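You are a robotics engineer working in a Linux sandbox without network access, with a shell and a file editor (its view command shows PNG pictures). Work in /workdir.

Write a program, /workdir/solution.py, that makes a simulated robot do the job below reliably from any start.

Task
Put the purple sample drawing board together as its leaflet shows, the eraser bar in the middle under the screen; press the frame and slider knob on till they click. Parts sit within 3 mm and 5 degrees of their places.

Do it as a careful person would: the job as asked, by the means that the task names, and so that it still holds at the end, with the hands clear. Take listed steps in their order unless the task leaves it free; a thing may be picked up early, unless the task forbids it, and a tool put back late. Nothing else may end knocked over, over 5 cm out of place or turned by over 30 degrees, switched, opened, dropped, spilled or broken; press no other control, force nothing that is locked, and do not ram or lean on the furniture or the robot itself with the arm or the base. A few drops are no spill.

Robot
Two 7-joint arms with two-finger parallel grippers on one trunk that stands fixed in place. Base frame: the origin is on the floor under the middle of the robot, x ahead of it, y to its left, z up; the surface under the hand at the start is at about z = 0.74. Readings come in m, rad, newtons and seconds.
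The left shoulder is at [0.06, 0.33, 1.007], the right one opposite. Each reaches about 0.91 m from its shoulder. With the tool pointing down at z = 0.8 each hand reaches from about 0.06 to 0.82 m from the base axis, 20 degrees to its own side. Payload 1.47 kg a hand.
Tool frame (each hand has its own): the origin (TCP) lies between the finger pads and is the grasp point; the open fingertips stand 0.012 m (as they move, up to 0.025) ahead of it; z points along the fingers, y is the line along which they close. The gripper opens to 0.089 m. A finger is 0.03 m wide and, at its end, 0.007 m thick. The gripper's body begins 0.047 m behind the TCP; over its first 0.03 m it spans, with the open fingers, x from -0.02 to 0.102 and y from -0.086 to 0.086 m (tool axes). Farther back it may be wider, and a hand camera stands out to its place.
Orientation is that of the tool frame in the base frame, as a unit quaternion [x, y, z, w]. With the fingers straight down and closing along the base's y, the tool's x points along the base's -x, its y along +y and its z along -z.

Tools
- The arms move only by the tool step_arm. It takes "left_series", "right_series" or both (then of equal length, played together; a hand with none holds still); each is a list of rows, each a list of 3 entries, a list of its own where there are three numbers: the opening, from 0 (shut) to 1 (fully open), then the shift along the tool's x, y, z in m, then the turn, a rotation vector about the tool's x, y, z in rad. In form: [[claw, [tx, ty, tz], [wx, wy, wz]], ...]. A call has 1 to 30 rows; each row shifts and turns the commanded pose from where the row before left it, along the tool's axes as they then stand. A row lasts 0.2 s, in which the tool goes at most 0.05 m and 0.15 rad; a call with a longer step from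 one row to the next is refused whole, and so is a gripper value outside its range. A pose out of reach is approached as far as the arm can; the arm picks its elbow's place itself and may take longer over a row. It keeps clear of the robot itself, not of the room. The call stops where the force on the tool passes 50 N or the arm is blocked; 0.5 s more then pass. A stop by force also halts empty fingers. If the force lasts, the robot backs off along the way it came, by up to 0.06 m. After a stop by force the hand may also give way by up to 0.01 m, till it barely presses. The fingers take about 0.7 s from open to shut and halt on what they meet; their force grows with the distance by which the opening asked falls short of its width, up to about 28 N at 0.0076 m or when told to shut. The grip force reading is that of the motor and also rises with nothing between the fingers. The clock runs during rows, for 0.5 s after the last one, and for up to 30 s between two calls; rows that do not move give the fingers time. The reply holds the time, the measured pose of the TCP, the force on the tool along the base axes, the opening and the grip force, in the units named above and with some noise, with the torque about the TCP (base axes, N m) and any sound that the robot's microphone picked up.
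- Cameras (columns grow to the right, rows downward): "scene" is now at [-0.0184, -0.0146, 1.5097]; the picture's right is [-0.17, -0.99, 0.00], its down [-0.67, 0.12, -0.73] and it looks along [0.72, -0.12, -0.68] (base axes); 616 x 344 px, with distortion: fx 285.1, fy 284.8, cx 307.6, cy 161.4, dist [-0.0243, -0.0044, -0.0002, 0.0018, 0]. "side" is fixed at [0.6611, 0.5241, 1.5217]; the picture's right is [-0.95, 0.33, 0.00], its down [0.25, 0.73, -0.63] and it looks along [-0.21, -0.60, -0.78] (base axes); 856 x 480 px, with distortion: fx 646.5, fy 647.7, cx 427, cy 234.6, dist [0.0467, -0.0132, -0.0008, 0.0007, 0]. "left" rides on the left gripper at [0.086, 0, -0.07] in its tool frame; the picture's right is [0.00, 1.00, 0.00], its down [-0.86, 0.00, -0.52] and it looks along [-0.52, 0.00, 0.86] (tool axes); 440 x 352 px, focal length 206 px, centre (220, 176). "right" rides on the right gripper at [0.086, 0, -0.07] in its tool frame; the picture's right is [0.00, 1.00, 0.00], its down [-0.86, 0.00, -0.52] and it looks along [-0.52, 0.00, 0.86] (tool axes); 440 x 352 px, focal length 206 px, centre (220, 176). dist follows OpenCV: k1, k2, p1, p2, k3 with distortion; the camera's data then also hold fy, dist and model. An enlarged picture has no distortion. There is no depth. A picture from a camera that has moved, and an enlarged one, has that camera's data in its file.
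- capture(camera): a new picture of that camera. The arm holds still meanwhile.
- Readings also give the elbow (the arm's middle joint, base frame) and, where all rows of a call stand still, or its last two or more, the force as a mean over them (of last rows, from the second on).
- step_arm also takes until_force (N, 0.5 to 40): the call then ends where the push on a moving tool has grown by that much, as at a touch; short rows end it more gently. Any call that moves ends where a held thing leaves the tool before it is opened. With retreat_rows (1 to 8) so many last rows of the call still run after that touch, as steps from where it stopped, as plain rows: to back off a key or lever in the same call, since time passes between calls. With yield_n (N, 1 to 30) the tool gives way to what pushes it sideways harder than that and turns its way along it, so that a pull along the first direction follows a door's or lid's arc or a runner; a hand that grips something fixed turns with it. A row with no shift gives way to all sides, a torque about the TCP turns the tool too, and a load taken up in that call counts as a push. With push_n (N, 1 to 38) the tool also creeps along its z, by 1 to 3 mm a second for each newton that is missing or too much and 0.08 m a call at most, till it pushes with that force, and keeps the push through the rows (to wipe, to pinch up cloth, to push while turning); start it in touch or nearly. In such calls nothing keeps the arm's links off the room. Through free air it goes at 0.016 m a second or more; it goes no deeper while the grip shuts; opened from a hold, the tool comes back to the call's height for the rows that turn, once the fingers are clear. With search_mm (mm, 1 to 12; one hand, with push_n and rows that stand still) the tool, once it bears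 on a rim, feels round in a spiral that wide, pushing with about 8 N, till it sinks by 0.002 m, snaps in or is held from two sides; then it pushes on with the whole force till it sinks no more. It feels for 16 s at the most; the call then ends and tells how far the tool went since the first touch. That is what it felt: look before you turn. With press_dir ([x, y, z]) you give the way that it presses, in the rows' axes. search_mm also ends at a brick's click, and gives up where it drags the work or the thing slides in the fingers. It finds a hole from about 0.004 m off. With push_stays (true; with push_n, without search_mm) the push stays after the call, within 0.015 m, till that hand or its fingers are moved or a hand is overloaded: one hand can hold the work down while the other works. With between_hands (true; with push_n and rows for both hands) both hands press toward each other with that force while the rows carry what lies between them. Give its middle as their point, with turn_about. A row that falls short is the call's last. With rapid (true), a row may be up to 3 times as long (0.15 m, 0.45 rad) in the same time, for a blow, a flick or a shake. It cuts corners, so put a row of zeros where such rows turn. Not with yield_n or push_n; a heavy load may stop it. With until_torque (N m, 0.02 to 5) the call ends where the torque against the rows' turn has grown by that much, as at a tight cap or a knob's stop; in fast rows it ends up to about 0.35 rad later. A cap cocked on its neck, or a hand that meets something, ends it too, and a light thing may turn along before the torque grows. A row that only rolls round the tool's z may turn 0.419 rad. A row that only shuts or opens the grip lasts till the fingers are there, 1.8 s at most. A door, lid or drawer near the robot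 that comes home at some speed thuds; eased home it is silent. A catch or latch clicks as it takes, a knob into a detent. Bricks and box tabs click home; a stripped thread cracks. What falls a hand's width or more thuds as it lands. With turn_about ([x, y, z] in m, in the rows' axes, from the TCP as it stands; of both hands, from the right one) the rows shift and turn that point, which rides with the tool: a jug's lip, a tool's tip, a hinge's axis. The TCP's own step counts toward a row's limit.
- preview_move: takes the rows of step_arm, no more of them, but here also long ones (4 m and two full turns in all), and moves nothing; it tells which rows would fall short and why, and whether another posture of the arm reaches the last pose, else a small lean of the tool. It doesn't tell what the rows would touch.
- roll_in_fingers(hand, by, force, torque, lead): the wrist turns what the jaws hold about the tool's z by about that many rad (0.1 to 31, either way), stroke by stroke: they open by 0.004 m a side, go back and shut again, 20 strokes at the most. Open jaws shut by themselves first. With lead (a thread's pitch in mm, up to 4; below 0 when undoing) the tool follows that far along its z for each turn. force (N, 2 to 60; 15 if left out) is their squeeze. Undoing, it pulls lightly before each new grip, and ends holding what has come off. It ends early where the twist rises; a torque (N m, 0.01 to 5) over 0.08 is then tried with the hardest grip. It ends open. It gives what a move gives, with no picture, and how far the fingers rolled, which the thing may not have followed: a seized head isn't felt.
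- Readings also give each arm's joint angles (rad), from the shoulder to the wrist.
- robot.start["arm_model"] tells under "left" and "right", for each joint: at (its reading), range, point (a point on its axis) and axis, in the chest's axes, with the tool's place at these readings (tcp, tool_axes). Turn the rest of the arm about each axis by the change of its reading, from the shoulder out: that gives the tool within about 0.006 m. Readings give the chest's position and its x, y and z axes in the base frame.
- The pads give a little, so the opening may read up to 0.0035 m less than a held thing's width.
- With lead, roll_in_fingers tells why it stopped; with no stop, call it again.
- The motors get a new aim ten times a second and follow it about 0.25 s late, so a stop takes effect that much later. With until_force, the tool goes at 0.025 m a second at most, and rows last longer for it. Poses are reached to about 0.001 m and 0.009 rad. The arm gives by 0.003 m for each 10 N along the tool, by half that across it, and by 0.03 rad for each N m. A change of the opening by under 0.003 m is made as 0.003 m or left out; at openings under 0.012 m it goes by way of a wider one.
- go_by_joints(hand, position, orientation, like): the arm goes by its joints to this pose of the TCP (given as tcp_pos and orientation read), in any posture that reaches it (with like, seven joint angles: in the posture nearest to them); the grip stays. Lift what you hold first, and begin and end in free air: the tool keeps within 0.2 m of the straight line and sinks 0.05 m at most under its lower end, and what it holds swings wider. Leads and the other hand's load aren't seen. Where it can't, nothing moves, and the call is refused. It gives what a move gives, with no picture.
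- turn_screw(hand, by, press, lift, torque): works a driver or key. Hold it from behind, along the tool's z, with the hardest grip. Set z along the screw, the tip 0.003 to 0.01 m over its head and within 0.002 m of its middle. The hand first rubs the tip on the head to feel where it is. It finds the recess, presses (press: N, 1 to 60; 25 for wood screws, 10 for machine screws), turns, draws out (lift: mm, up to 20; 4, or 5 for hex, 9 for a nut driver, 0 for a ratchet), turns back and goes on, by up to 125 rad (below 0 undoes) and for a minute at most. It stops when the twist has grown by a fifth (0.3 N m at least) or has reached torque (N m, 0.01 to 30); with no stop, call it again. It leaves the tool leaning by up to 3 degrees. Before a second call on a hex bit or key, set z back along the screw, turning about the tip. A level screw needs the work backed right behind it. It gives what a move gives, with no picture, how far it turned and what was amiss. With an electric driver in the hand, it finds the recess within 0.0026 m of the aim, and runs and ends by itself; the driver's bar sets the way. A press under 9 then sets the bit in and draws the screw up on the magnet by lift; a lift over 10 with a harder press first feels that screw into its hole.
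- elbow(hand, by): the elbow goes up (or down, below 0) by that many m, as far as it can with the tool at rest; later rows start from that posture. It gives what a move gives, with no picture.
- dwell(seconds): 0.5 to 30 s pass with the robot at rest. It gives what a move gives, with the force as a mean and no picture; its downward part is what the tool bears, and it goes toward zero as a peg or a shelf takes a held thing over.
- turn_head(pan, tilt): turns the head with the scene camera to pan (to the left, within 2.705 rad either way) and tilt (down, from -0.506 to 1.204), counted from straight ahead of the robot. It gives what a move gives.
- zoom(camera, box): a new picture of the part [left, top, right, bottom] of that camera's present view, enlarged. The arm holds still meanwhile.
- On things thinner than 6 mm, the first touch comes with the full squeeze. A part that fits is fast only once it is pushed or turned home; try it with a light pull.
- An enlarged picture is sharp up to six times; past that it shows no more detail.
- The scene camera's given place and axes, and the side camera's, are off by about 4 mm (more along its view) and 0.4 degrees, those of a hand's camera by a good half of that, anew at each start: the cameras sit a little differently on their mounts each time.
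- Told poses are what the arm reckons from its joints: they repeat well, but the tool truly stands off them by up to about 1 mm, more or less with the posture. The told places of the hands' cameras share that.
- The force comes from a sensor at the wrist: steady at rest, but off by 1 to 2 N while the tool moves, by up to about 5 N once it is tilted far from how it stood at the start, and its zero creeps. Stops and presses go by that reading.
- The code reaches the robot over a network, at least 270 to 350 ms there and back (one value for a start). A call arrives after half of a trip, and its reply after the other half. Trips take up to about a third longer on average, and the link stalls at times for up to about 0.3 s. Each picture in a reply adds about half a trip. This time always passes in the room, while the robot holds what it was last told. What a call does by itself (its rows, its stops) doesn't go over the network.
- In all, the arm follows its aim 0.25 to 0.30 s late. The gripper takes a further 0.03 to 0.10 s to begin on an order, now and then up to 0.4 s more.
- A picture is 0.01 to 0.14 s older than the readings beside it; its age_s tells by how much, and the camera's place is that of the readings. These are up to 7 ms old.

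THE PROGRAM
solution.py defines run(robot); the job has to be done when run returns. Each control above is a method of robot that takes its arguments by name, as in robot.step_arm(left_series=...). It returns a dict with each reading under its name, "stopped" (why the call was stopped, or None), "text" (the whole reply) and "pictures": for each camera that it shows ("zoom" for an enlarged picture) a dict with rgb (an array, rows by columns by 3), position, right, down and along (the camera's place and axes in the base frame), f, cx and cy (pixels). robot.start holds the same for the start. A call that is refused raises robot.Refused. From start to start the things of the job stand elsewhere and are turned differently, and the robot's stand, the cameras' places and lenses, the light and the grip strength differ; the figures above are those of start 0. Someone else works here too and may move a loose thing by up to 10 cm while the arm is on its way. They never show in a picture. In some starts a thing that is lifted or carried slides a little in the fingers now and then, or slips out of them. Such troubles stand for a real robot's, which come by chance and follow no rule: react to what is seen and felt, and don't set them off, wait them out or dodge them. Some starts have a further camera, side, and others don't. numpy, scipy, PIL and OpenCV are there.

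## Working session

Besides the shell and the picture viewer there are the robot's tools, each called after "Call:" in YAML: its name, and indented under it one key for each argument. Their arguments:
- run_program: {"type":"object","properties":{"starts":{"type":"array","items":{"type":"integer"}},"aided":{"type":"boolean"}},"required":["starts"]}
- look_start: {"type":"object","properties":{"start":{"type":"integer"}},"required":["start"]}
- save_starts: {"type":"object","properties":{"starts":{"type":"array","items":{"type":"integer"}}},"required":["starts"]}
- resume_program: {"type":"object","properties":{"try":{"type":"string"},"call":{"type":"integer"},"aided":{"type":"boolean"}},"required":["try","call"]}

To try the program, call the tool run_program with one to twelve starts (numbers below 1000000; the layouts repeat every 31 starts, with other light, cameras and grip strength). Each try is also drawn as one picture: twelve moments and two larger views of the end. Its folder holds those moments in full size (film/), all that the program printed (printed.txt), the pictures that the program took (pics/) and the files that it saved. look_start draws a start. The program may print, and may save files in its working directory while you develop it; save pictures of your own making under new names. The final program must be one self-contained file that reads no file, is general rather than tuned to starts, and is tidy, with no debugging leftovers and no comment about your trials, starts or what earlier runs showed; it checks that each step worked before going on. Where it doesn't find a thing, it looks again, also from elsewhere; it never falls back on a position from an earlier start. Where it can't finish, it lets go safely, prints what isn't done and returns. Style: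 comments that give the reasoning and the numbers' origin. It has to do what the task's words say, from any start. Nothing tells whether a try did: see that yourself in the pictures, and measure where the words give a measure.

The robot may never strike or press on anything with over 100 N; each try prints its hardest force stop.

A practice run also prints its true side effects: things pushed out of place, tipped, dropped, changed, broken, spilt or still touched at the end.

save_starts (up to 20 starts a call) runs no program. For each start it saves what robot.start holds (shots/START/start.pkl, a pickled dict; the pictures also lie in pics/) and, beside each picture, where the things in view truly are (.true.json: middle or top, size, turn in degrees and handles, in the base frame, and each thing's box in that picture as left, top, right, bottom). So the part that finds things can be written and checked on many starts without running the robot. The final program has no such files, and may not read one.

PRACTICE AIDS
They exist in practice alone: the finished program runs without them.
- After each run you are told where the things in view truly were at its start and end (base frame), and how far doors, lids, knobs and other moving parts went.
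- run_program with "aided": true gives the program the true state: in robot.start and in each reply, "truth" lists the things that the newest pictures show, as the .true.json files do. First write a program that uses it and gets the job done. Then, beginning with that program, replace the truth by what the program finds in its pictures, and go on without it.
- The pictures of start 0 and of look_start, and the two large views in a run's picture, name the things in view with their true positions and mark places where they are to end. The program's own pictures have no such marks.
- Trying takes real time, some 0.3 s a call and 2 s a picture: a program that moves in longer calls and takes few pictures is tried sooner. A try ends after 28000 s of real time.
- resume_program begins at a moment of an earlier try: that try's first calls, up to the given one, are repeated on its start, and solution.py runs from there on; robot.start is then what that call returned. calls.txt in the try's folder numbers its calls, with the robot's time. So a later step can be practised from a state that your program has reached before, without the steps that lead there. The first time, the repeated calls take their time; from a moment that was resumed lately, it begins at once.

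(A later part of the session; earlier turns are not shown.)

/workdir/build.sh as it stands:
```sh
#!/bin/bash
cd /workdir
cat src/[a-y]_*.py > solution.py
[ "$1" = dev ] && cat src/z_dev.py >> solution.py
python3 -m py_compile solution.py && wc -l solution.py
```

```bash
cd /workdir && grep -l "stylus" runs/02[78]_*/log.txt runs/031_*/log.txt runs/036_*/log.txt | while read f; do sed -n '/install stylus/,$p' $f | grep -B6 "TROUBLE grasp" | grep -E "plan|TROUBLE|until|fit" | cut -c1-200 | sed "s|^|${f:5:14} |"; done; sed -n 395,408p runs/036_start136/calls.txt
```

```text
027_start105/l [450]     fit 447 stylus [0.07 0.84 0.79 0.99 0.99 0.78 0.78 0.99 0.98] 241 d [  4.21  -0.78  -6.77   7.21 -20.62  11.35] z 21.2 tilt 12.0
027_start105/l [450]   plan left hold 0 pitch 0 roll 0 cost 4.2 staged False tilt after 0
027_start105/l [454]     fit 453 stylus [0.98] 140 d [ 0.25  0.36 -0.01  0.02 -0.   -0.02] z 21.2 tilt 0.0
027_start105/l [455]     l {'until_force': 4} F [-0.2, 0.5, 3.6] gap 0.0196 z 0.7849 
027_start105/l [455] TROUBLE grasp the fingers met something on the way down
027_start107/l [501]     fit 498 case [0.78 0.77 0.77] 309 d [ 0.05 -1.04  0.14  0.   -0.   -0.19] z 0.6 tilt 0.0
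027_start107/l [501]     fit 498 stylus [0.95 0.95 0.95 0.95 0.65 0.8  0.93 0.81 0.9  0.95] 259 d [ 0.26 -1.1   2.39  0.28 -0.23 -0.53] z 22.8 tilt 0.4
027_start107/l [501]   plan left hold 0 pitch -8 roll 0 cost inf staged False tilt after 0
027_start107/l [501] TROUBLE grasp no grip reaches it
027_start107/l [525]     fit 522 case [0.76 0.76 0.76] 293 d [-0.05  0.29  0.26  0.   -0.   -0.03] z 0.4 tilt 0.0
027_start107/l [525]     fit 522 stylus [0.93 0.93 0.94 0.93 0.8  0.82 0.9  0.8  0.94 0.93] 261 d [ 0.9  -0.25  2.77 -1.37 -0.35 -0.68] z 22.7 tilt 1.4
027_start107/l [525]   plan left hold 0 pitch -8 roll 0 cost inf staged False tilt after 0
027_start107/l [525] TROUBLE grasp no grip reaches it
027_start108/l [415]     fit 412 case [0.46 0.82 0.82] 410 d [ 0.78  2.69  0.18  0.   -0.   -0.1 ] z -0.3 tilt 0.0
027_start108/l [415]     fit 412 stylus [0.97 0.97 0.97 0.97 0.98 0.96 0.8  0.81 0.79 0.97] 256 d [ 0.56  3.02  2.75 16.97 -0.1  -0.08] z 22.2 tilt 17.0
027_start108/l [415]   plan left hold 0 pitch -8 roll 0 cost inf staged False tilt after 0
027_start108/l [415] TROUBLE grasp no grip reaches it
036_start136/l [398]     fit 395 stylus [0.97 0.98 0.97 0.76 0.96 0.73 0.77 0.96 0.98] 256 d [ 2.69 -1.34 -1.06 -0.04  0.   -0.68] z 20.5 tilt 0.0
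036_start136/l [398]   plan left hold 0 pitch 0 roll 0 cost 4.1 staged False tilt after 0
036_start136/l [402]     fit 401 stylus [0.95] 146 d [-0.03 -0.21  0.02  0.   -0.   -0.23] z 20.5 tilt 0.0
036_start136/l [403]     l {'until_force': 4} F [0.4, 0.1, 1.2] gap 0.0195 z 0.7853 stopped in row 8 (left hand): touch; the commanded pose now lies on the row's line, as far along as the tool got
036_start136/l [403] TROUBLE grasp the fingers met something on the way down
395 628.8 s zoom
396 631.9 s step_arm
397 633.2 s dwell
398 633.6 s zoom
399 637.6 s step_arm
400 638.9 s dwell
401 639.3 s zoom
402 640.5 s step_arm
403 643.3 s step_arm
404 644.4 s step_arm
405 645.8 s step_arm
406 647.3 s step_arm
407 649.2 s step_arm
408 653.1 s step_arm
```

```bash
cd /workdir && ./build.sh dev && python -c "import solution"; rm -f log.txt
```

```text
1906 solution.py
```

Call:
run_program:
  starts: [137,143,144,145,146,147,148,149,150,151,152,153]

```text
start 137: the program ran to its end; ended at 877 s after 531 calls; force stops 0; side effects: none; picture: runs/037_start137/film.png
truly, at the start (base frame, m): drawing board case middle [0.508, -0.01, 0.75], turned 149.0 degrees; eraser bar middle [0.613, 0.177, 0.766], turned 162.0 degrees; screen panel middle [0.693, 0.222, 0.76], turned -88.0 degrees; round shape stamp middle [0.681, -0.066, 0.751], turned -35.0 degrees; square shape stamp middle [0.71, 0.117, 0.751], turned 137.0 degrees; triangle shape stamp middle [0.49, 0.328, 0.751], turned -27.0 degrees; drawing stylus middle [0.531, 0.217, 0.761], turned -88.0 degrees; screen frame middle [0.564, -0.308, 0.748], turned 79.0 degrees; slider knob middle [0.642, -0.184, 0.747], turned 143.0 degrees; parts rest middle [0.623, 0.22, 0.75], turned -88.0 degrees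; capital a sign letter middle [0.575, 0.395, 0.765], turned 170.0 degrees; capital h sign letter middle [0.66, 0.37, 0.765], turned -82.0 degrees; capital h sign letter middle [0.56, 0.48, 0.765], turned -78.0 degrees; capital b sign letter middle [0.645, 0.445, 0.765], turned -110.0 degrees; capital p sign letter middle [0.73, 0.435, 0.765], turned -165.0 degrees; capital t sign letter middle [0.555, 0.57, 0.765], turned -125.0 degrees
truly, at the end (base frame, m): drawing board case middle [0.509, -0.008, 0.75], turned 147.0 degrees; eraser bar middle [0.515, 0.003, 0.757], turned 147.0 degrees; screen panel middle [0.505, -0.015, 0.756], turned -33.0 degrees; round shape stamp middle [0.609, -0.029, 0.764], turned 33.0 degrees; square shape stamp middle [0.59, -0.059, 0.764], turned 58.0 degrees; triangle shape stamp middle [0.571, -0.084, 0.764], turned 27.0 degrees; drawing stylus middle [0.429, 0.046, 0.76], turned -123.0 degrees; screen frame middle [0.505, -0.015, 0.761], turned -33.0 degrees; slider knob middle [0.536, 0.036, 0.769], turned 128.0 degrees; pink birthday box left front ear middle [0.318, -0.603, 0.741], turned to -0.0 degrees (shut 90.0, open 0.0); pink birthday box left side middle [0.411, -0.603, 0.741], turned to -0.0 degrees (shut 90.0, open 0.0); ring case middle [0.44, -0.495, 0.753], turned -80.0 degrees; pink birthday box front wall middle [0.318, -0.71, 0.741], turned to -0.0 degrees (shut 90.0, open 0.0); pink birthday box wall top middle [0.289, -0.71, 0.741], turned to -0.0 degrees (shut 90.0, open 0.0); pink birthday box inner wall middle [0.261, -0.71, 0.741], turned to -0.0 degrees (shut 90.0, open 0.0); pink birthday box middle [0.411, -0.71, 0.741], turned -90.0 degrees
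truly, parts that move: pink birthday box left front ear turns from 90 (shut) to 0 (open) degrees: -0 at the start, -0 to -0 on the way, -0 at the end; pink birthday box left side turns from 90 (shut) to 0 (open) degrees: -0 at the start, -0 to -0 on the way, -0 at the end; pink birthday box front wall turns from 90 (shut) to 0 (open) degrees: -0 at the start, -0 to -0 on the way, -0 at the end; pink birthday box wall top turns from 90 (shut) to 0 (open) degrees: -0 at the start, -0 to -0 on the way, -0 at the end; pink birthday box inner wall turns from 90 (shut) to 0 (open) degrees: -0 at the start, -0 to -0 on the way, -0 at the end; pink birthday box left back ear turns from 90 (shut) to 0 (open) degrees: 0 at the start, 0 to 0 on the way, 0 at the end; pink birthday box left lid wing turns from 90 (shut) to 0 (open) degrees: 0 at the start, 0 to 0 on the way, 0 at the end
eraser bar: stopped in row 4 (left hand): the held thing left the tool; the commanded pose is now the measured one
screen: stopped in row 6 (left hand): the held thing left the tool; the commanded pose is now the measured one
The drawing board is put together.

start 143: the program ran to its end; ended at 740 s after 457 calls; force stops 0; side effects: none; picture: runs/037_start143/film.png
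truly, at the start (base frame, m): drawing board case middle [0.684, -0.011, 0.75], turned 179.0 degrees; eraser bar middle [0.579, 0.171, 0.752], turned 103.0 degrees; screen panel middle [0.765, 0.285, 0.76], turned -94.0 degrees; round shape stamp middle [0.522, 0.096, 0.751], turned -10.0 degrees; square shape stamp middle [0.707, 0.169, 0.751], turned -77.0 degrees; triangle shape stamp middle [0.463, 0.101, 0.751], turned -29.0 degrees; drawing stylus middle [0.604, 0.297, 0.761], turned -94.0 degrees; screen frame middle [0.645, -0.201, 0.748], turned -18.0 degrees; slider knob middle [0.802, -0.129, 0.747], turned 27.0 degrees; capital a sign letter middle [0.625, 0.445, 0.765], turned 170.0 degrees; parts rest middle [0.695, 0.29, 0.75], turned -94.0 degrees; capital h sign letter middle [0.61, 0.53, 0.765], turned -78.0 degrees; capital h sign letter middle [0.71, 0.42, 0.765], turned -82.0 degrees; capital b sign letter middle [0.695, 0.495, 0.765], turned -110.0 degrees; capital t sign letter middle [0.605, 0.62, 0.765], turned -125.0 degrees
truly, at the end (base frame, m): drawing board case middle [0.686, -0.012, 0.75], turned 179.0 degrees; eraser bar middle [0.685, 0.001, 0.757], turned 179.0 degrees; screen panel middle [0.686, -0.02, 0.756], turned 179.0 degrees; round shape stamp middle [0.782, 0.023, 0.764], turned -70.0 degrees; square shape stamp middle [0.782, -0.013, 0.764], turned -91.0 degrees; triangle shape stamp middle [0.785, -0.045, 0.764], turned -61.0 degrees; drawing stylus middle [0.589, -0.009, 0.76], turned -91.0 degrees; screen frame middle [0.686, -0.02, 0.761], turned -1.0 degrees; slider knob middle [0.686, 0.04, 0.769], turned 104.0 degrees; pink birthday box left front ear middle [0.368, -0.553, 0.741], turned to -0.0 degrees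 (shut 90.0, open 0.0); pink birthday box wall top middle [0.339, -0.66, 0.741], turned to -0.0 degrees (shut 90.0, open 0.0); pink birthday box inner wall middle [0.311, -0.66, 0.741], turned to -0.0 degrees (shut 90.0, open 0.0); pink birthday box front wall middle [0.368, -0.66, 0.741], turned to -0.0 degrees (shut 90.0, open 0.0); pink birthday box left side middle [0.461, -0.553, 0.741], turned to -0.0 degrees (shut 90.0, open 0.0); pink birthday box middle [0.461, -0.66, 0.741], turned -90.0 degrees; ring case middle [0.49, -0.445, 0.753], turned -80.0 degrees
truly, parts that move: pink birthday box left front ear turns from 90 (shut) to 0 (open) degrees: -0 at the start, -0 to -0 on the way, -0 at the end; pink birthday box wall top turns from 90 (shut) to 0 (open) degrees: -0 at the start, -0 to -0 on the way, -0 at the end; pink birthday box inner wall turns from 90 (shut) to 0 (open) degrees: -0 at the start, -0 to -0 on the way, -0 at the end; pink birthday box front wall turns from 90 (shut) to 0 (open) degrees: -0 at the start, -0 to -0 on the way, -0 at the end; pink birthday box left side turns from 90 (shut) to 0 (open) degrees: -0 at the start, -0 to -0 on the way, -0 at the end; pink birthday box left back ear turns from 90 (shut) to 0 (open) degrees: 0 at the start, 0 to 0 on the way, 0 at the end; pink birthday box left lid wing turns from 90 (shut) to 0 (open) degrees: 0 at the start, 0 to 0 on the way, 0 at the end
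eraser bar: it is no longer where it was
The drawing board is put together.

start 144: the program ran to its end; ended at 775 s after 466 calls; force stops 0; side effects: none; picture: runs/037_start144/film.png
truly, at the start (base frame, m): drawing board case middle [0.616, 0.081, 0.75], turned 0.0 degrees; eraser bar middle [0.695, 0.327, 0.761], turned 4.0 degrees; screen panel middle [0.767, 0.267, 0.76], turned -85.0 degrees; round shape stamp middle [0.728, -0.061, 0.751], turned 70.0 degrees; square shape stamp middle [0.447, 0.288, 0.751], turned -143.0 degrees; triangle shape stamp middle [0.799, 0.05, 0.751], turned -39.0 degrees; drawing stylus middle [0.606, 0.253, 0.761], turned -85.0 degrees; screen frame middle [0.619, -0.126, 0.748], turned -177.0 degrees; slider knob middle [0.699, -0.251, 0.747], turned 153.0 degrees; capital a sign letter middle [0.625, 0.445, 0.765], turned 170.0 degrees; capital h sign letter middle [0.61, 0.53, 0.765], turned -78.0 degrees; parts rest middle [0.697, 0.261, 0.75], turned -85.0 degrees; capital h sign letter middle [0.71, 0.42, 0.765], turned -82.0 degrees; capital b sign letter middle [0.695, 0.495, 0.765], turned -110.0 degrees
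truly, at the end (base frame, m): drawing board case middle [0.614, 0.082, 0.75], turned 0.0 degrees; eraser bar middle [0.613, 0.069, 0.757], turned 0.0 degrees; screen panel middle [0.614, 0.09, 0.756], turned 0.0 degrees; round shape stamp middle [0.518, 0.045, 0.764], turned 69.0 degrees; square shape stamp middle [0.518, 0.081, 0.764], turned -180.0 degrees; triangle shape stamp middle [0.518, 0.118, 0.764], turned 1.0 degrees; drawing stylus middle [0.71, 0.082, 0.76], turned 90.0 degrees; screen frame middle [0.614, 0.09, 0.761], turned -180.0 degrees; slider knob middle [0.614, 0.03, 0.769], turned 168.0 degrees; pink birthday box left front ear middle [0.368, -0.553, 0.741], turned to -0.0 degrees (shut 90.0, open 0.0); pink birthday box wall top middle [0.339, -0.66, 0.741], turned to -0.0 degrees (shut 90.0, open 0.0); pink birthday box inner wall middle [0.311, -0.66, 0.741], turned to -0.0 degrees (shut 90.0, open 0.0); pink birthday box front wall middle [0.368, -0.66, 0.741], turned to -0.0 degrees (shut 90.0, open 0.0); pink birthday box left side middle [0.46, -0.553, 0.741], turned to -0.0 degrees (shut 90.0, open 0.0); pink birthday box middle [0.46, -0.66, 0.741], turned -90.0 degrees; ring case middle [0.49, -0.445, 0.753], turned -80.0 degrees
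truly, parts that move: pink birthday box left front ear turns from 90 (shut) to 0 (open) degrees: -0 at the start, -0 to -0 on the way, -0 at the end; pink birthday box wall top turns from 90 (shut) to 0 (open) degrees: -0 at the start, -0 to -0 on the way, -0 at the end; pink birthday box inner wall turns from 90 (shut) to 0 (open) degrees: -0 at the start, -0 to -0 on the way, -0 at the end; pink birthday box front wall turns from 90 (shut) to 0 (open) degrees: -0 at the start, -0 to -0 on the way, -0 at the end; pink birthday box left side turns from 90 (shut) to 0 (open) degrees: -0 at the start, -0 to -0 on the way, -0 at the end; pink birthday box left back ear turns from 90 (shut) to 0 (open) degrees: 0 at the start, 0 to 0 on the way, 0 at the end; pink birthday box left lid wing turns from 90 (shut) to 0 (open) degrees: 0 at the start, 0 to 0 on the way, 0 at the end
square stamp: it is no longer where it was
The drawing board is put together.

start 145: the program ran to its end; ended at 737 s after 468 calls; force stops 0; side effects: none; picture: runs/037_start145/film.png
truly, at the start (base frame, m): drawing board case middle [0.607, 0.11, 0.75], turned -90.0 degrees; eraser bar middle [0.626, 0.345, 0.768], turned -6.0 degrees; screen panel middle [0.716, 0.335, 0.76], turned -96.0 degrees; round shape stamp middle [0.757, 0.212, 0.751], turned -159.0 degrees; square shape stamp middle [0.757, 0.124, 0.751], turned 30.0 degrees; triangle shape stamp middle [0.472, 0.136, 0.751], turned 78.0 degrees; drawing stylus middle [0.555, 0.353, 0.761], turned -96.0 degrees; screen frame middle [0.511, -0.14, 0.748], turned -172.0 degrees; slider knob middle [0.674, -0.059, 0.747], turned -146.0 degrees; capital a sign letter middle [0.575, 0.495, 0.765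], turned 170.0 degrees; parts rest middle [0.646, 0.343, 0.75], turned -96.0 degrees; capital h sign letter middle [0.66, 0.47, 0.765], turned -82.0 degrees; capital h sign letter middle [0.56, 0.58, 0.765], turned -78.0 degrees; capital b sign letter middle [0.645, 0.545, 0.765], turned -110.0 degrees; ring case middle [0.44, -0.395, 0.753], turned -80.0 degrees; capital t sign letter middle [0.555, 0.67, 0.765], turned -125.0 degrees
truly, at the end (base frame, m): drawing board case middle [0.608, 0.111, 0.75], turned -90.0 degrees; eraser bar middle [0.595, 0.111, 0.757], turned -89.0 degrees; screen panel middle [0.616, 0.111, 0.756], turned -90.0 degrees; round shape stamp middle [0.572, 0.207, 0.764], turned 141.0 degrees; square shape stamp middle [0.607, 0.207, 0.764], turned 0.0 degrees; triangle shape stamp middle [0.639, 0.203, 0.764], turned 150.0 degrees; drawing stylus middle [0.606, 0.015, 0.76], turned 0.0 degrees; screen frame middle [0.616, 0.111, 0.761], turned 90.0 degrees; slider knob middle [0.556, 0.11, 0.769], turned 122.0 degrees; pink birthday box front wall middle [0.318, -0.61, 0.741], turned to -0.0 degrees (shut 90.0, open 0.0); pink birthday box left front ear middle [0.318, -0.503, 0.741], turned to -0.0 degrees (shut 90.0, open 0.0); pink birthday box wall top middle [0.289, -0.61, 0.741], turned to -0.0 degrees (shut 90.0, open 0.0); pink birthday box inner wall middle [0.261, -0.61, 0.741], turned to -0.0 degrees (shut 90.0, open 0.0); pink birthday box middle [0.41, -0.61, 0.741], turned -90.0 degrees; pink birthday box left side middle [0.41, -0.503, 0.741], turned to -0.0 degrees (shut 90.0, open 0.0); pink birthday box right front ear middle [0.318, -0.717, 0.741], turned to -0.0 degrees (shut 90.0, open 0.0)
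truly, parts that move: pink birthday box front wall turns from 90 (shut) to 0 (open) degrees: -0 at the start, -0 to -0 on the way, -0 at the end; pink birthday box left front ear turns from 90 (shut) to 0 (open) degrees: -0 at the start, -0 to -0 on the way, -0 at the end; pink birthday box wall top turns from 90 (shut) to 0 (open) degrees: -0 at the start, -0 to -0 on the way, -0 at the end; pink birthday box inner wall turns from 90 (shut) to 0 (open) degrees: -0 at the start, -0 to -0 on the way, -0 at the end; pink birthday box left side turns from 90 (shut) to 0 (open) degrees: -0 at the start, -0 to -0 on the way, -0 at the end; pink birthday box right front ear turns from 90 (shut) to 0 (open) degrees: -0 at the start, -0 to -0 on the way, -0 at the end; pink birthday box left back ear turns from 90 (shut) to 0 (open) degrees: 0 at the start, 0 to 0 on the way, 0 at the end
round stamp: it is no longer where it was
The drawing board is put together.

start 146: the program ran to its end; ended at 869 s after 519 calls; force stops 0; side effects: none; picture: runs/037_start146/film.png
truly, at the start (base frame, m): drawing board case middle [0.628, 0.088, 0.75], turned 1.0 degrees; eraser bar middle [0.497, 0.36, 0.752], turned -118.0 degrees; screen panel middle [0.727, 0.309, 0.76], turned -95.0 degrees; round shape stamp middle [0.815, -0.081, 0.751], turned -93.0 degrees; square shape stamp middle [0.768, -0.082, 0.751], turned 117.0 degrees; triangle shape stamp middle [0.696, -0.179, 0.751], turned -171.0 degrees; drawing stylus middle [0.567, 0.323, 0.761], turned -95.0 degrees; screen frame middle [0.639, -0.08, 0.748], turned 10.0 degrees; slider knob middle [0.622, -0.255, 0.747], turned -116.0 degrees; ring case middle [0.49, -0.445, 0.753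], turned -80.0 degrees; parts rest middle [0.657, 0.315, 0.75], turned -95.0 degrees; capital a sign letter middle [0.625, 0.445, 0.765], turned 170.0 degrees
truly, at the end (base frame, m): drawing board case middle [0.624, 0.088, 0.75], turned 1.0 degrees; eraser bar middle [0.623, 0.074, 0.757], turned 1.0 degrees; screen panel middle [0.624, 0.096, 0.756], turned 1.0 degrees; round shape stamp middle [0.529, 0.05, 0.764], turned -83.0 degrees; square shape stamp middle [0.528, 0.085, 0.764], turned 91.0 degrees; triangle shape stamp middle [0.524, 0.117, 0.764], turned 121.0 degrees; drawing stylus middle [0.72, 0.089, 0.76], turned 91.0 degrees; screen frame middle [0.623, 0.096, 0.761], turned 1.0 degrees; slider knob middle [0.624, 0.035, 0.769], turned -118.0 degrees; pink birthday box left front ear middle [0.368, -0.553, 0.741], turned to -0.0 degrees (shut 90.0, open 0.0); pink birthday box wall top middle [0.339, -0.66, 0.741], turned to -0.0 degrees (shut 90.0, open 0.0); pink birthday box inner wall middle [0.311, -0.66, 0.741], turned to -0.0 degrees (shut 90.0, open 0.0); pink birthday box front wall middle [0.368, -0.66, 0.741], turned to -0.0 degrees (shut 90.0, open 0.0); pink birthday box left side middle [0.461, -0.553, 0.741], turned to -0.0 degrees (shut 90.0, open 0.0); pink birthday box middle [0.461, -0.66, 0.741], turned -90.0 degrees; ring case middle [0.49, -0.445, 0.753], turned -80.0 degrees
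truly, parts that move: pink birthday box left front ear turns from 90 (shut) to 0 (open) degrees: -0 at the start, -0 to -0 on the way, -0 at the end; pink birthday box wall top turns from 90 (shut) to 0 (open) degrees: -0 at the start, -0 to -0 on the way, -0 at the end; pink birthday box inner wall turns from 90 (shut) to 0 (open) degrees: -0 at the start, -0 to -0 on the way, -0 at the end; pink birthday box front wall turns from 90 (shut) to 0 (open) degrees: -0 at the start, -0 to -0 on the way, -0 at the end; pink birthday box left side turns from 90 (shut) to 0 (open) degrees: -0 at the start, -0 to -0 on the way, -0 at the end; pink birthday box left lid wing turns from 90 (shut) to 0 (open) degrees: 0 at the start, 0 to 0 on the way, 0 at the end; pink birthday box left back ear turns from 90 (shut) to 0 (open) degrees: 0 at the start, 0 to 0 on the way, 0 at the end
eraser bar: stopped in row 4 (left hand): the held thing left the tool; the commanded pose is now the measured one
knob: stopped in row 6 (right hand): the held thing left the tool; the commanded pose is now the measured one
The drawing board is put together.

start 147: the program ran to its end; ended at 714 s after 443 calls; force stops 0; side effects: none; picture: runs/037_start147/film.png
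truly, at the start (base frame, m): drawing board case middle [0.607, 0.01, 0.75], turned -90.0 degrees; eraser bar middle [0.485, 0.13, 0.752], turned 4.0 degrees; screen panel middle [0.711, 0.247, 0.76], turned -82.0 degrees; round shape stamp middle [0.739, -0.115, 0.751], turned -18.0 degrees; square shape stamp middle [0.648, -0.233, 0.751], turned -148.0 degrees; triangle shape stamp middle [0.71, -0.06, 0.751], turned -99.0 degrees; drawing stylus middle [0.551, 0.225, 0.761], turned -82.0 degrees; screen frame middle [0.511, -0.234, 0.748], turned 73.0 degrees; slider knob middle [0.723, 0.017, 0.747], turned -159.0 degrees; parts rest middle [0.642, 0.237, 0.75], turned -82.0 degrees; capital a sign letter middle [0.575, 0.395, 0.765], turned 170.0 degrees; capital h sign letter middle [0.66, 0.37, 0.765], turned -82.0 degrees; capital h sign letter middle [0.56, 0.48, 0.765], turned -78.0 degrees; capital b sign letter middle [0.645, 0.445, 0.765], turned -110.0 degrees
truly, at the end (base frame, m): drawing board case middle [0.606, 0.011, 0.75], turned -90.0 degrees; eraser bar middle [0.592, 0.012, 0.757], turned -90.0 degrees; screen panel middle [0.614, 0.011, 0.756], turned -90.0 degrees; round shape stamp middle [0.569, 0.107, 0.764], turned -48.0 degrees; square shape stamp middle [0.604, 0.107, 0.764], turned -180.0 degrees; triangle shape stamp middle [0.642, 0.108, 0.764], turned -90.0 degrees; drawing stylus middle [0.605, -0.085, 0.761], turned 0.0 degrees; screen frame middle [0.614, 0.011, 0.761], turned 90.0 degrees; slider knob middle [0.553, 0.011, 0.769], turned -131.0 degrees; pink birthday box left front ear middle [0.318, -0.603, 0.741], turned to -0.0 degrees (shut 90.0, open 0.0); pink birthday box left side middle [0.41, -0.603, 0.741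], turned to -0.0 degrees (shut 90.0, open 0.0); ring case middle [0.44, -0.495, 0.753], turned -80.0 degrees; pink birthday box front wall middle [0.318, -0.71, 0.741], turned to -0.0 degrees (shut 90.0, open 0.0); pink birthday box wall top middle [0.289, -0.71, 0.741], turned to -0.0 degrees (shut 90.0, open 0.0); pink birthday box inner wall middle [0.261, -0.71, 0.741], turned to -0.0 degrees (shut 90.0, open 0.0); pink birthday box middle [0.41, -0.71, 0.741], turned -90.0 degrees
truly, parts that move: pink birthday box left front ear turns from 90 (shut) to 0 (open) degrees: -0 at the start, -0 to -0 on the way, -0 at the end; pink birthday box left side turns from 90 (shut) to 0 (open) degrees: -0 at the start, -0 to -0 on the way, -0 at the end; pink birthday box front wall turns from 90 (shut) to 0 (open) degrees: -0 at the start, -0 to -0 on the way, -0 at the end; pink birthday box wall top turns from 90 (shut) to 0 (open) degrees: -0 at the start, -0 to -0 on the way, -0 at the end; pink birthday box inner wall turns from 90 (shut) to 0 (open) degrees: -0 at the start, -0 to -0 on the way, -0 at the end; pink birthday box left back ear turns from 90 (shut) to 0 (open) degrees: 0 at the start, 0 to 0 on the way, 0 at the end; pink birthday box left lid wing turns from 90 (shut) to 0 (open) degrees: 0 at the start, 0 to 0 on the way, 0 at the end
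triangle stamp: no grip reaches it
The drawing board is put together.

start 148: the program ran to its end; ended at 727 s after 443 calls; force stops 0; side effects: none; picture: runs/037_start148/film.png
truly, at the start (base frame, m): drawing board case middle [0.52, 0.013, 0.75], turned 179.0 degrees; eraser bar middle [0.484, 0.286, 0.752], turned -41.0 degrees; screen panel middle [0.723, 0.281, 0.76], turned -88.0 degrees; round shape stamp middle [0.675, 0.129, 0.751], turned -103.0 degrees; square shape stamp middle [0.612, 0.15, 0.751], turned 70.0 degrees; triangle shape stamp middle [0.731, -0.072, 0.751], turned -155.0 degrees; drawing stylus middle [0.562, 0.277, 0.761], turned -88.0 degrees; screen frame middle [0.548, -0.174, 0.748], turned -156.0 degrees; slider knob middle [0.688, 0.022, 0.747], turned -10.0 degrees; parts rest middle [0.653, 0.279, 0.75], turned -88.0 degrees; ring case middle [0.44, -0.445, 0.753], turned -80.0 degrees; capital a sign letter middle [0.575, 0.445, 0.765], turned 170.0 degrees
truly, at the end (base frame, m): drawing board case middle [0.518, 0.019, 0.75], turned -180.0 degrees; eraser bar middle [0.517, 0.033, 0.757], turned 180.0 degrees; screen panel middle [0.518, 0.011, 0.756], turned 0.0 degrees; round shape stamp middle [0.613, 0.055, 0.764], turned 152.0 degrees; square shape stamp middle [0.613, 0.021, 0.764], turned 0.0 degrees; triangle shape stamp middle [0.613, -0.018, 0.764], turned -180.0 degrees; drawing stylus middle [0.422, 0.02, 0.76], turned -90.0 degrees; screen frame middle [0.518, 0.011, 0.761], turned -180.0 degrees; slider knob middle [0.517, 0.072, 0.769], turned -115.0 degrees; pink birthday box left front ear middle [0.318, -0.553, 0.741], turned to -0.0 degrees (shut 90.0, open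 0.0); pink birthday box left side middle [0.41, -0.553, 0.741], turned to -0.0 degrees (shut 90.0, open 0.0); pink birthday box front wall middle [0.318, -0.66, 0.741], turned to -0.0 degrees (shut 90.0, open 0.0); pink birthday box wall top middle [0.289, -0.66, 0.741], turned to -0.0 degrees (shut 90.0, open 0.0); pink birthday box inner wall middle [0.261, -0.66, 0.741], turned to -0.0 degrees (shut 90.0, open 0.0); pink birthday box middle [0.41, -0.66, 0.741], turned -90.0 degrees; ring case middle [0.44, -0.445, 0.753], turned -80.0 degrees
truly, parts that move: pink birthday box left front ear turns from 90 (shut) to 0 (open) degrees: -0 at the start, -0 to -0 on the way, -0 at the end; pink birthday box left side turns from 90 (shut) to 0 (open) degrees: -0 at the start, -0 to -0 on the way, -0 at the end; pink birthday box front wall turns from 90 (shut) to 0 (open) degrees: -0 at the start, -0 to -0 on the way, -0 at the end; pink birthday box wall top turns from 90 (shut) to 0 (open) degrees: -0 at the start, -0 to -0 on the way, -0 at the end; pink birthday box inner wall turns from 90 (shut) to 0 (open) degrees: -0 at the start, -0 to -0 on the way, -0 at the end; pink birthday box left back ear turns from 90 (shut) to 0 (open) degrees: 0 at the start, 0 to 0 on the way, 0 at the end; pink birthday box left lid wing turns from 90 (shut) to 0 (open) degrees: 0 at the start, 0 to 0 on the way, 0 at the end
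The drawing board is put together.

start 149: the program ran to its end; ended at 734 s after 446 calls; force stops 0; side effects: none; picture: runs/037_start149/film.png
truly, at the start (base frame, m): drawing board case middle [0.553, -0.063, 0.75], turned 167.0 degrees; eraser bar middle [0.514, 0.181, 0.752], turned 178.0 degrees; screen panel middle [0.764, 0.184, 0.76], turned -97.0 degrees; round shape stamp middle [0.746, -0.04, 0.751], turned -104.0 degrees; square shape stamp middle [0.718, -0.173, 0.751], turned 4.0 degrees; triangle shape stamp middle [0.723, -0.095, 0.751], turned -164.0 degrees; drawing stylus middle [0.604, 0.204, 0.761], turned -97.0 degrees; screen frame middle [0.755, -0.321, 0.748], turned -96.0 degrees; slider knob middle [0.709, 0.084, 0.747], turned 18.0 degrees; capital a sign letter middle [0.625, 0.345, 0.765], turned 170.0 degrees; capital h sign letter middle [0.61, 0.43, 0.765], turned -78.0 degrees; capital h sign letter middle [0.71, 0.32, 0.765], turned -82.0 degrees; capital b sign letter middle [0.695, 0.395, 0.765], turned -110.0 degrees; parts rest middle [0.695, 0.192, 0.75], turned -97.0 degrees; capital t sign letter middle [0.605, 0.52, 0.765], turned -125.0 degrees; ring case middle [0.49, -0.545, 0.753], turned -80.0 degrees
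truly, at the end (base frame, m): drawing board case middle [0.556, -0.064, 0.75], turned 167.0 degrees; eraser bar middle [0.558, -0.051, 0.757], turned 167.0 degrees; screen panel middle [0.554, -0.072, 0.756], turned 167.0 degrees; round shape stamp middle [0.657, -0.05, 0.764], turned -143.0 degrees; square shape stamp middle [0.65, -0.084, 0.764], turned -14.0 degrees; triangle shape stamp middle [0.641, -0.121, 0.764], turned 167.0 degrees; drawing stylus middle [0.462, -0.042, 0.76], turned -103.0 degrees; screen frame middle [0.554, -0.072, 0.761], turned -13.0 degrees; slider knob middle [0.566, -0.013, 0.769], turned -98.0 degrees; pink birthday box left front ear middle [0.368, -0.653, 0.741], turned to -0.0 degrees (shut 90.0, open 0.0); ring case middle [0.49, -0.545, 0.753], turned -80.0 degrees; pink birthday box left side middle [0.461, -0.653, 0.741], turned to -0.0 degrees (shut 90.0, open 0.0); pink birthday box wall top middle [0.339, -0.76, 0.741], turned to -0.0 degrees (shut 90.0, open 0.0); pink birthday box inner wall middle [0.311, -0.76, 0.741], turned to -0.0 degrees (shut 90.0, open 0.0); pink birthday box front wall middle [0.368, -0.76, 0.741], turned to -0.0 degrees (shut 90.0, open 0.0); pink birthday box middle [0.461, -0.76, 0.741], turned -90.0 degrees
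truly, parts that move: pink birthday box left front ear turns from 90 (shut) to 0 (open) degrees: -0 at the start, -0 to -0 on the way, -0 at the end; pink birthday box left side turns from 90 (shut) to 0 (open) degrees: -0 at the start, -0 to -0 on the way, -0 at the end; pink birthday box wall top turns from 90 (shut) to 0 (open) degrees: -0 at the start, -0 to -0 on the way, -0 at the end; pink birthday box inner wall turns from 90 (shut) to 0 (open) degrees: -0 at the start, -0 to -0 on the way, -0 at the end; pink birthday box front wall turns from 90 (shut) to 0 (open) degrees: -0 at the start, -0 to -0 on the way, -0 at the end; pink birthday box left lid wing turns from 90 (shut) to 0 (open) degrees: 0 at the start, 0 to 0 on the way, 0 at the end; pink birthday box left back ear turns from 90 (shut) to 0 (open) degrees: 0 at the start, 0 to 0 on the way, 0 at the end
The drawing board is put together.

start 150: the program ran to its end; ended at 762 s after 466 calls; force stops 0; side effects: none; picture: runs/037_start150/film.png
truly, at the start (base frame, m): drawing board case middle [0.659, -0.079, 0.75], turned 85.0 degrees; eraser bar middle [0.674, 0.179, 0.769], turned -9.0 degrees; screen panel middle [0.746, 0.147, 0.76], turned -96.0 degrees; round shape stamp middle [0.851, 0.206, 0.751], turned 0.0 degrees; square shape stamp middle [0.568, -0.256, 0.751], turned 60.0 degrees; triangle shape stamp middle [0.517, 0.114, 0.751], turned -161.0 degrees; drawing stylus middle [0.586, 0.163, 0.761], turned -96.0 degrees; screen frame middle [0.624, -0.386, 0.748], turned -99.0 degrees; slider knob middle [0.796, -0.056, 0.747], turned -116.0 degrees; capital a sign letter middle [0.625, 0.295, 0.765], turned 170.0 degrees; parts rest middle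 [0.677, 0.154, 0.75], turned -96.0 degrees; capital h sign letter middle [0.61, 0.38, 0.765], turned -78.0 degrees; capital h sign letter middle [0.71, 0.27, 0.765], turned -82.0 degrees; capital b sign letter middle [0.695, 0.345, 0.765], turned -110.0 degrees
truly, at the end (base frame, m): drawing board case middle [0.66, -0.081, 0.75], turned 86.0 degrees; eraser bar middle [0.672, -0.081, 0.757], turned 85.0 degrees; screen panel middle [0.652, -0.081, 0.756], turned -94.0 degrees; round shape stamp middle [0.688, -0.179, 0.764], turned -20.0 degrees; square shape stamp middle [0.653, -0.177, 0.764], turned -4.0 degrees; triangle shape stamp middle [0.616, -0.174, 0.764], turned 86.0 degrees; drawing stylus middle [0.667, 0.015, 0.761], turned 176.0 degrees; screen frame middle [0.652, -0.081, 0.761], turned -94.0 degrees; slider knob middle [0.711, -0.085, 0.769], turned -148.0 degrees; ring case middle [0.49, -0.595, 0.753], turned -80.0 degrees; pink birthday box left front ear middle [0.368, -0.703, 0.741], turned to -0.0 degrees (shut 90.0, open 0.0); pink birthday box left side middle [0.461, -0.703, 0.741], turned to -0.0 degrees (shut 90.0, open 0.0); capital r sign letter middle [0.6, 0.57, 0.765], turned -30.0 degrees; pink birthday box wall top middle [0.339, -0.81, 0.741], turned to -0.0 degrees (shut 90.0, open 0.0); pink birthday box inner wall middle [0.311, -0.81, 0.741], turned to -0.0 degrees (shut 90.0, open 0.0); pink birthday box front wall middle [0.368, -0.81, 0.741], turned to -0.0 degrees (shut 90.0, open 0.0)
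truly, parts that move: pink birthday box left front ear turns from 90 (shut) to 0 (open) degrees: -0 at the start, -0 to -0 on the way, -0 at the end; pink birthday box left side turns from 90 (shut) to 0 (open) degrees: -0 at the start, -0 to -0 on the way, -0 at the end; pink birthday box wall top turns from 90 (shut) to 0 (open) degrees: -0 at the start, -0 to -0 on the way, -0 at the end; pink birthday box inner wall turns from 90 (shut) to 0 (open) degrees: -0 at the start, -0 to -0 on the way, -0 at the end; pink birthday box front wall turns from 90 (shut) to 0 (open) degrees: -0 at the start, -0 to -0 on the way, -0 at the end; pink birthday box left back ear turns from 90 (shut) to 0 (open) degrees: 0 at the start, 0 to 0 on the way, 0 at the end; pink birthday box left lid wing turns from 90 (shut) to 0 (open) degrees: 0 at the start, 0 to 0 on the way, 0 at the end
The drawing board is put together.

start 151: the program ran to its end; ended at 759 s after 470 calls; force stops 0; side effects: none; picture: runs/037_start151/film.png
truly, at the start (base frame, m): drawing board case middle [0.519, 0.083, 0.75], turned -150.0 degrees; eraser bar middle [0.657, 0.344, 0.767], turned -23.0 degrees; screen panel middle [0.746, 0.352, 0.76], turned -73.0 degrees; round shape stamp middle [0.738, 0.035, 0.751], turned 36.0 degrees; square shape stamp middle [0.728, 0.103, 0.751], turned 80.0 degrees; triangle shape stamp middle [0.418, 0.245, 0.751], turned -158.0 degrees; drawing stylus middle [0.592, 0.305, 0.761], turned -73.0 degrees; screen frame middle [0.621, -0.123, 0.748], turned -6.0 degrees; slider knob middle [0.782, 0.049, 0.747], turned 4.0 degrees; capital a sign letter middle [0.625, 0.495, 0.765], turned 170.0 degrees; parts rest middle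 [0.679, 0.332, 0.75], turned -73.0 degrees; ring case middle [0.49, -0.395, 0.753], turned -80.0 degrees; capital h sign letter middle [0.61, 0.58, 0.765], turned -78.0 degrees; capital h sign letter middle [0.71, 0.47, 0.765], turned -82.0 degrees; capital b sign letter middle [0.695, 0.545, 0.765], turned -110.0 degrees
truly, at the end (base frame, m): drawing board case middle [0.52, 0.085, 0.75], turned -150.0 degrees; eraser bar middle [0.513, 0.096, 0.757], turned -150.0 degrees; screen panel middle [0.524, 0.078, 0.756], turned 30.0 degrees; round shape stamp middle [0.585, 0.164, 0.764], turned -10.0 degrees; square shape stamp middle [0.602, 0.134, 0.764], turned 120.0 degrees; triangle shape stamp middle [0.615, 0.104, 0.764], turned 90.0 degrees; drawing stylus middle [0.436, 0.039, 0.76], turned -60.0 degrees; screen frame middle [0.524, 0.078, 0.761], turned 30.0 degrees; slider knob middle [0.494, 0.13, 0.769], turned -29.0 degrees; pink birthday box wall top middle [0.339, -0.61, 0.741], turned to -0.0 degrees (shut 90.0, open 0.0); pink birthday box inner wall middle [0.311, -0.61, 0.741], turned to -0.0 degrees (shut 90.0, open 0.0); pink birthday box front wall middle [0.368, -0.61, 0.741], turned to -0.0 degrees (shut 90.0, open 0.0); pink birthday box left front ear middle [0.368, -0.503, 0.741], turned to -0.0 degrees (shut 90.0, open 0.0); pink birthday box middle [0.461, -0.61, 0.741], turned -90.0 degrees; pink birthday box left side middle [0.46, -0.503, 0.741], turned to -0.0 degrees (shut 90.0, open 0.0); pink birthday box right front ear middle [0.368, -0.717, 0.741], turned to -0.0 degrees (shut 90.0, open 0.0)
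truly, parts that move: pink birthday box wall top turns from 90 (shut) to 0 (open) degrees: -0 at the start, -0 to -0 on the way, -0 at the end; pink birthday box inner wall turns from 90 (shut) to 0 (open) degrees: -0 at the start, -0 to -0 on the way, -0 at the end; pink birthday box front wall turns from 90 (shut) to 0 (open) degrees: -0 at the start, -0 to -0 on the way, -0 at the end; pink birthday box left front ear turns from 90 (shut) to 0 (open) degrees: -0 at the start, -0 to -0 on the way, -0 at the end; pink birthday box left side turns from 90 (shut) to 0 (open) degrees: -0 at the start, -0 to -0 on the way, -0 at the end; pink birthday box right front ear turns from 90 (shut) to 0 (open) degrees: -0 at the start, -0 to -0 on the way, -0 at the end; pink birthday box left back ear turns from 90 (shut) to 0 (open) degrees: 0 at the start, 0 to 0 on the way, 0 at the end; pink birthday box left lid wing turns from 90 (shut) to 0 (open) degrees: 0 at the start, 0 to 0 on the way, 0 at the end
screen: stopped in row 7 (left hand): the held thing left the tool; the commanded pose is now the measured one
The drawing board is put together.

start 152: the program ran to its end; ended at 834 s after 503 calls; force stops 0; side effects: none; picture: runs/037_start152/film.png
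truly, at the start (base frame, m): drawing board case middle [0.679, 0.026, 0.75], turned -92.0 degrees; eraser bar middle [0.675, 0.278, 0.768], turned 161.0 degrees; screen panel middle [0.746, 0.293, 0.76], turned -95.0 degrees; round shape stamp middle [0.787, -0.013, 0.751], turned -136.0 degrees; square shape stamp middle [0.768, 0.178, 0.751], turned -69.0 degrees; triangle shape stamp middle [0.798, 0.113, 0.751], turned 64.0 degrees; drawing stylus middle [0.586, 0.307, 0.761], turned -95.0 degrees; screen frame middle [0.55, -0.224, 0.748], turned -61.0 degrees; slider knob middle [0.605, 0.185, 0.747], turned -58.0 degrees; capital a sign letter middle [0.625, 0.445, 0.765], turned 170.0 degrees; parts rest middle [0.676, 0.299, 0.75], turned -95.0 degrees; capital h sign letter middle [0.61, 0.53, 0.765], turned -78.0 degrees; capital h sign letter middle [0.71, 0.42, 0.765], turned -82.0 degrees; capital b sign letter middle [0.695, 0.495, 0.765], turned -110.0 degrees; capital t sign letter middle [0.605, 0.62, 0.765], turned -125.0 degrees
truly, at the end (base frame, m): drawing board case middle [0.679, 0.024, 0.75], turned -91.0 degrees; eraser bar middle [0.666, 0.024, 0.757], turned -91.0 degrees; screen panel middle [0.687, 0.023, 0.756], turned 89.0 degrees; round shape stamp middle [0.645, 0.121, 0.764], turned -179.0 degrees; square shape stamp middle [0.68, 0.12, 0.764], turned -91.0 degrees; triangle shape stamp middle [0.712, 0.123, 0.764], turned 29.0 degrees; drawing stylus middle [0.676, -0.072, 0.76], turned -1.0 degrees; screen frame middle [0.687, 0.024, 0.761], turned 89.0 degrees; slider knob middle [0.627, 0.025, 0.769], turned -75.0 degrees; pink birthday box left front ear middle [0.368, -0.553, 0.741], turned to -0.0 degrees (shut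 90.0, open 0.0); pink birthday box wall top middle [0.339, -0.66, 0.741], turned to -0.0 degrees (shut 90.0, open 0.0); pink birthday box inner wall middle [0.311, -0.66, 0.741], turned to -0.0 degrees (shut 90.0, open 0.0); pink birthday box front wall middle [0.368, -0.66, 0.741], turned to -0.0 degrees (shut 90.0, open 0.0); pink birthday box left side middle [0.461, -0.553, 0.741], turned to -0.0 degrees (shut 90.0, open 0.0); pink birthday box middle [0.461, -0.66, 0.741], turned -90.0 degrees; ring case middle [0.49, -0.445, 0.753], turned -80.0 degrees
truly, parts that move: pink birthday box left front ear turns from 90 (shut) to 0 (open) degrees: -0 at the start, -0 to -0 on the way, -0 at the end; pink birthday box wall top turns from 90 (shut) to 0 (open) degrees: -0 at the start, -0 to -0 on the way, -0 at the end; pink birthday box inner wall turns from 90 (shut) to 0 (open) degrees: -0 at the start, -0 to -0 on the way, -0 at the end; pink birthday box front wall turns from 90 (shut) to 0 (open) degrees: -0 at the start, -0 to -0 on the way, -0 at the end; pink birthday box left side turns from 90 (shut) to 0 (open) degrees: -0 at the start, -0 to -0 on the way, -0 at the end; pink birthday box left back ear turns from 90 (shut) to 0 (open) degrees: 0 at the start, 0 to 0 on the way, 0 at the end; pink birthday box left lid wing turns from 90 (shut) to 0 (open) degrees: 0 at the start, 0 to 0 on the way, 0 at the end
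screen: stopped in row 5 (left hand): the held thing left the tool; the commanded pose is now the measured one
frame: stopped in row 1 (right hand): the held thing left the tool; the commanded pose is now the measured one
The drawing board is put together.

start 153: the program ran to its end; ended at 731 s after 446 calls; force stops 0; side effects: none; picture: runs/037_start153/film.png
truly, at the start (base frame, m): drawing board case middle [0.5, -0.136, 0.75], turned -179.0 degrees; eraser bar middle [0.577, 0.077, 0.762], turned -11.0 degrees; screen panel middle [0.638, 0.159, 0.76], turned -72.0 degrees; round shape stamp middle [0.67, -0.186, 0.751], turned -79.0 degrees; square shape stamp middle [0.481, -0.004, 0.751], turned 111.0 degrees; triangle shape stamp middle [0.657, -0.051, 0.751], turned 55.0 degrees; drawing stylus middle [0.485, 0.109, 0.761], turned -72.0 degrees; screen frame middle [0.643, -0.409, 0.748], turned -112.0 degrees; slider knob middle [0.558, -0.03, 0.747], turned 92.0 degrees; parts rest middle [0.571, 0.137, 0.75], turned -72.0 degrees; capital a sign letter middle [0.575, 0.295, 0.765], turned 170.0 degrees; capital h sign letter middle [0.56, 0.38, 0.765], turned -78.0 degrees; capital h sign letter middle [0.66, 0.27, 0.765], turned -82.0 degrees; capital b sign letter middle [0.645, 0.345, 0.765], turned -110.0 degrees; capital t sign letter middle [0.555, 0.47, 0.765], turned -125.0 degrees; capital p sign letter middle [0.73, 0.335, 0.765], turned -165.0 degrees
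truly, at the end (base frame, m): drawing board case middle [0.502, -0.139, 0.75], turned -179.0 degrees; eraser bar middle [0.502, -0.126, 0.757], turned -178.0 degrees; screen panel middle [0.502, -0.147, 0.756], turned 1.0 degrees; round shape stamp middle [0.597, -0.101, 0.764], turned 27.0 degrees; square shape stamp middle [0.598, -0.135, 0.764], turned 1.0 degrees; triangle shape stamp middle [0.602, -0.167, 0.764], turned -59.0 degrees; drawing stylus middle [0.405, -0.14, 0.76], turned -89.0 degrees; screen frame middle [0.502, -0.147, 0.761], turned -179.0 degrees; slider knob middle [0.501, -0.087, 0.769], turned 109.0 degrees; ring case middle [0.44, -0.595, 0.753], turned -80.0 degrees; pink birthday box left front ear middle [0.318, -0.703, 0.741], turned to -0.0 degrees (shut 90.0, open 0.0); pink birthday box left side middle [0.411, -0.703, 0.741], turned to -0.0 degrees (shut 90.0, open 0.0); capital r sign letter middle [0.55, 0.57, 0.765], turned -30.0 degrees; pink birthday box left back ear middle [0.502, -0.703, 0.741], turned to 0.0 degrees (shut 90.0, open 0.0); capital t sign letter middle [0.555, 0.47, 0.765], turned -125.0 degrees; capital y sign letter middle [0.555, 0.67, 0.765], turned 10.0 degrees
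truly, parts that move: pink birthday box left front ear turns from 90 (shut) to 0 (open) degrees: -0 at the start, -0 to -0 on the way, -0 at the end; pink birthday box left side turns from 90 (shut) to 0 (open) degrees: -0 at the start, -0 to -0 on the way, -0 at the end; pink birthday box left back ear turns from 90 (shut) to 0 (open) degrees: 0 at the start, 0 to 0 on the way, 0 at the end; pink birthday box front wall turns from 90 (shut) to 0 (open) degrees: -0 at the start, -0 to -0 on the way, -0 at the end; pink birthday box wall top turns from 90 (shut) to 0 (open) degrees: -0 at the start, -0 to -0 on the way, -0 at the end; pink birthday box left lid wing turns from 90 (shut) to 0 (open) degrees: 0 at the start, 0 to 0 on the way, 0 at the end
The drawing board is put together.
```

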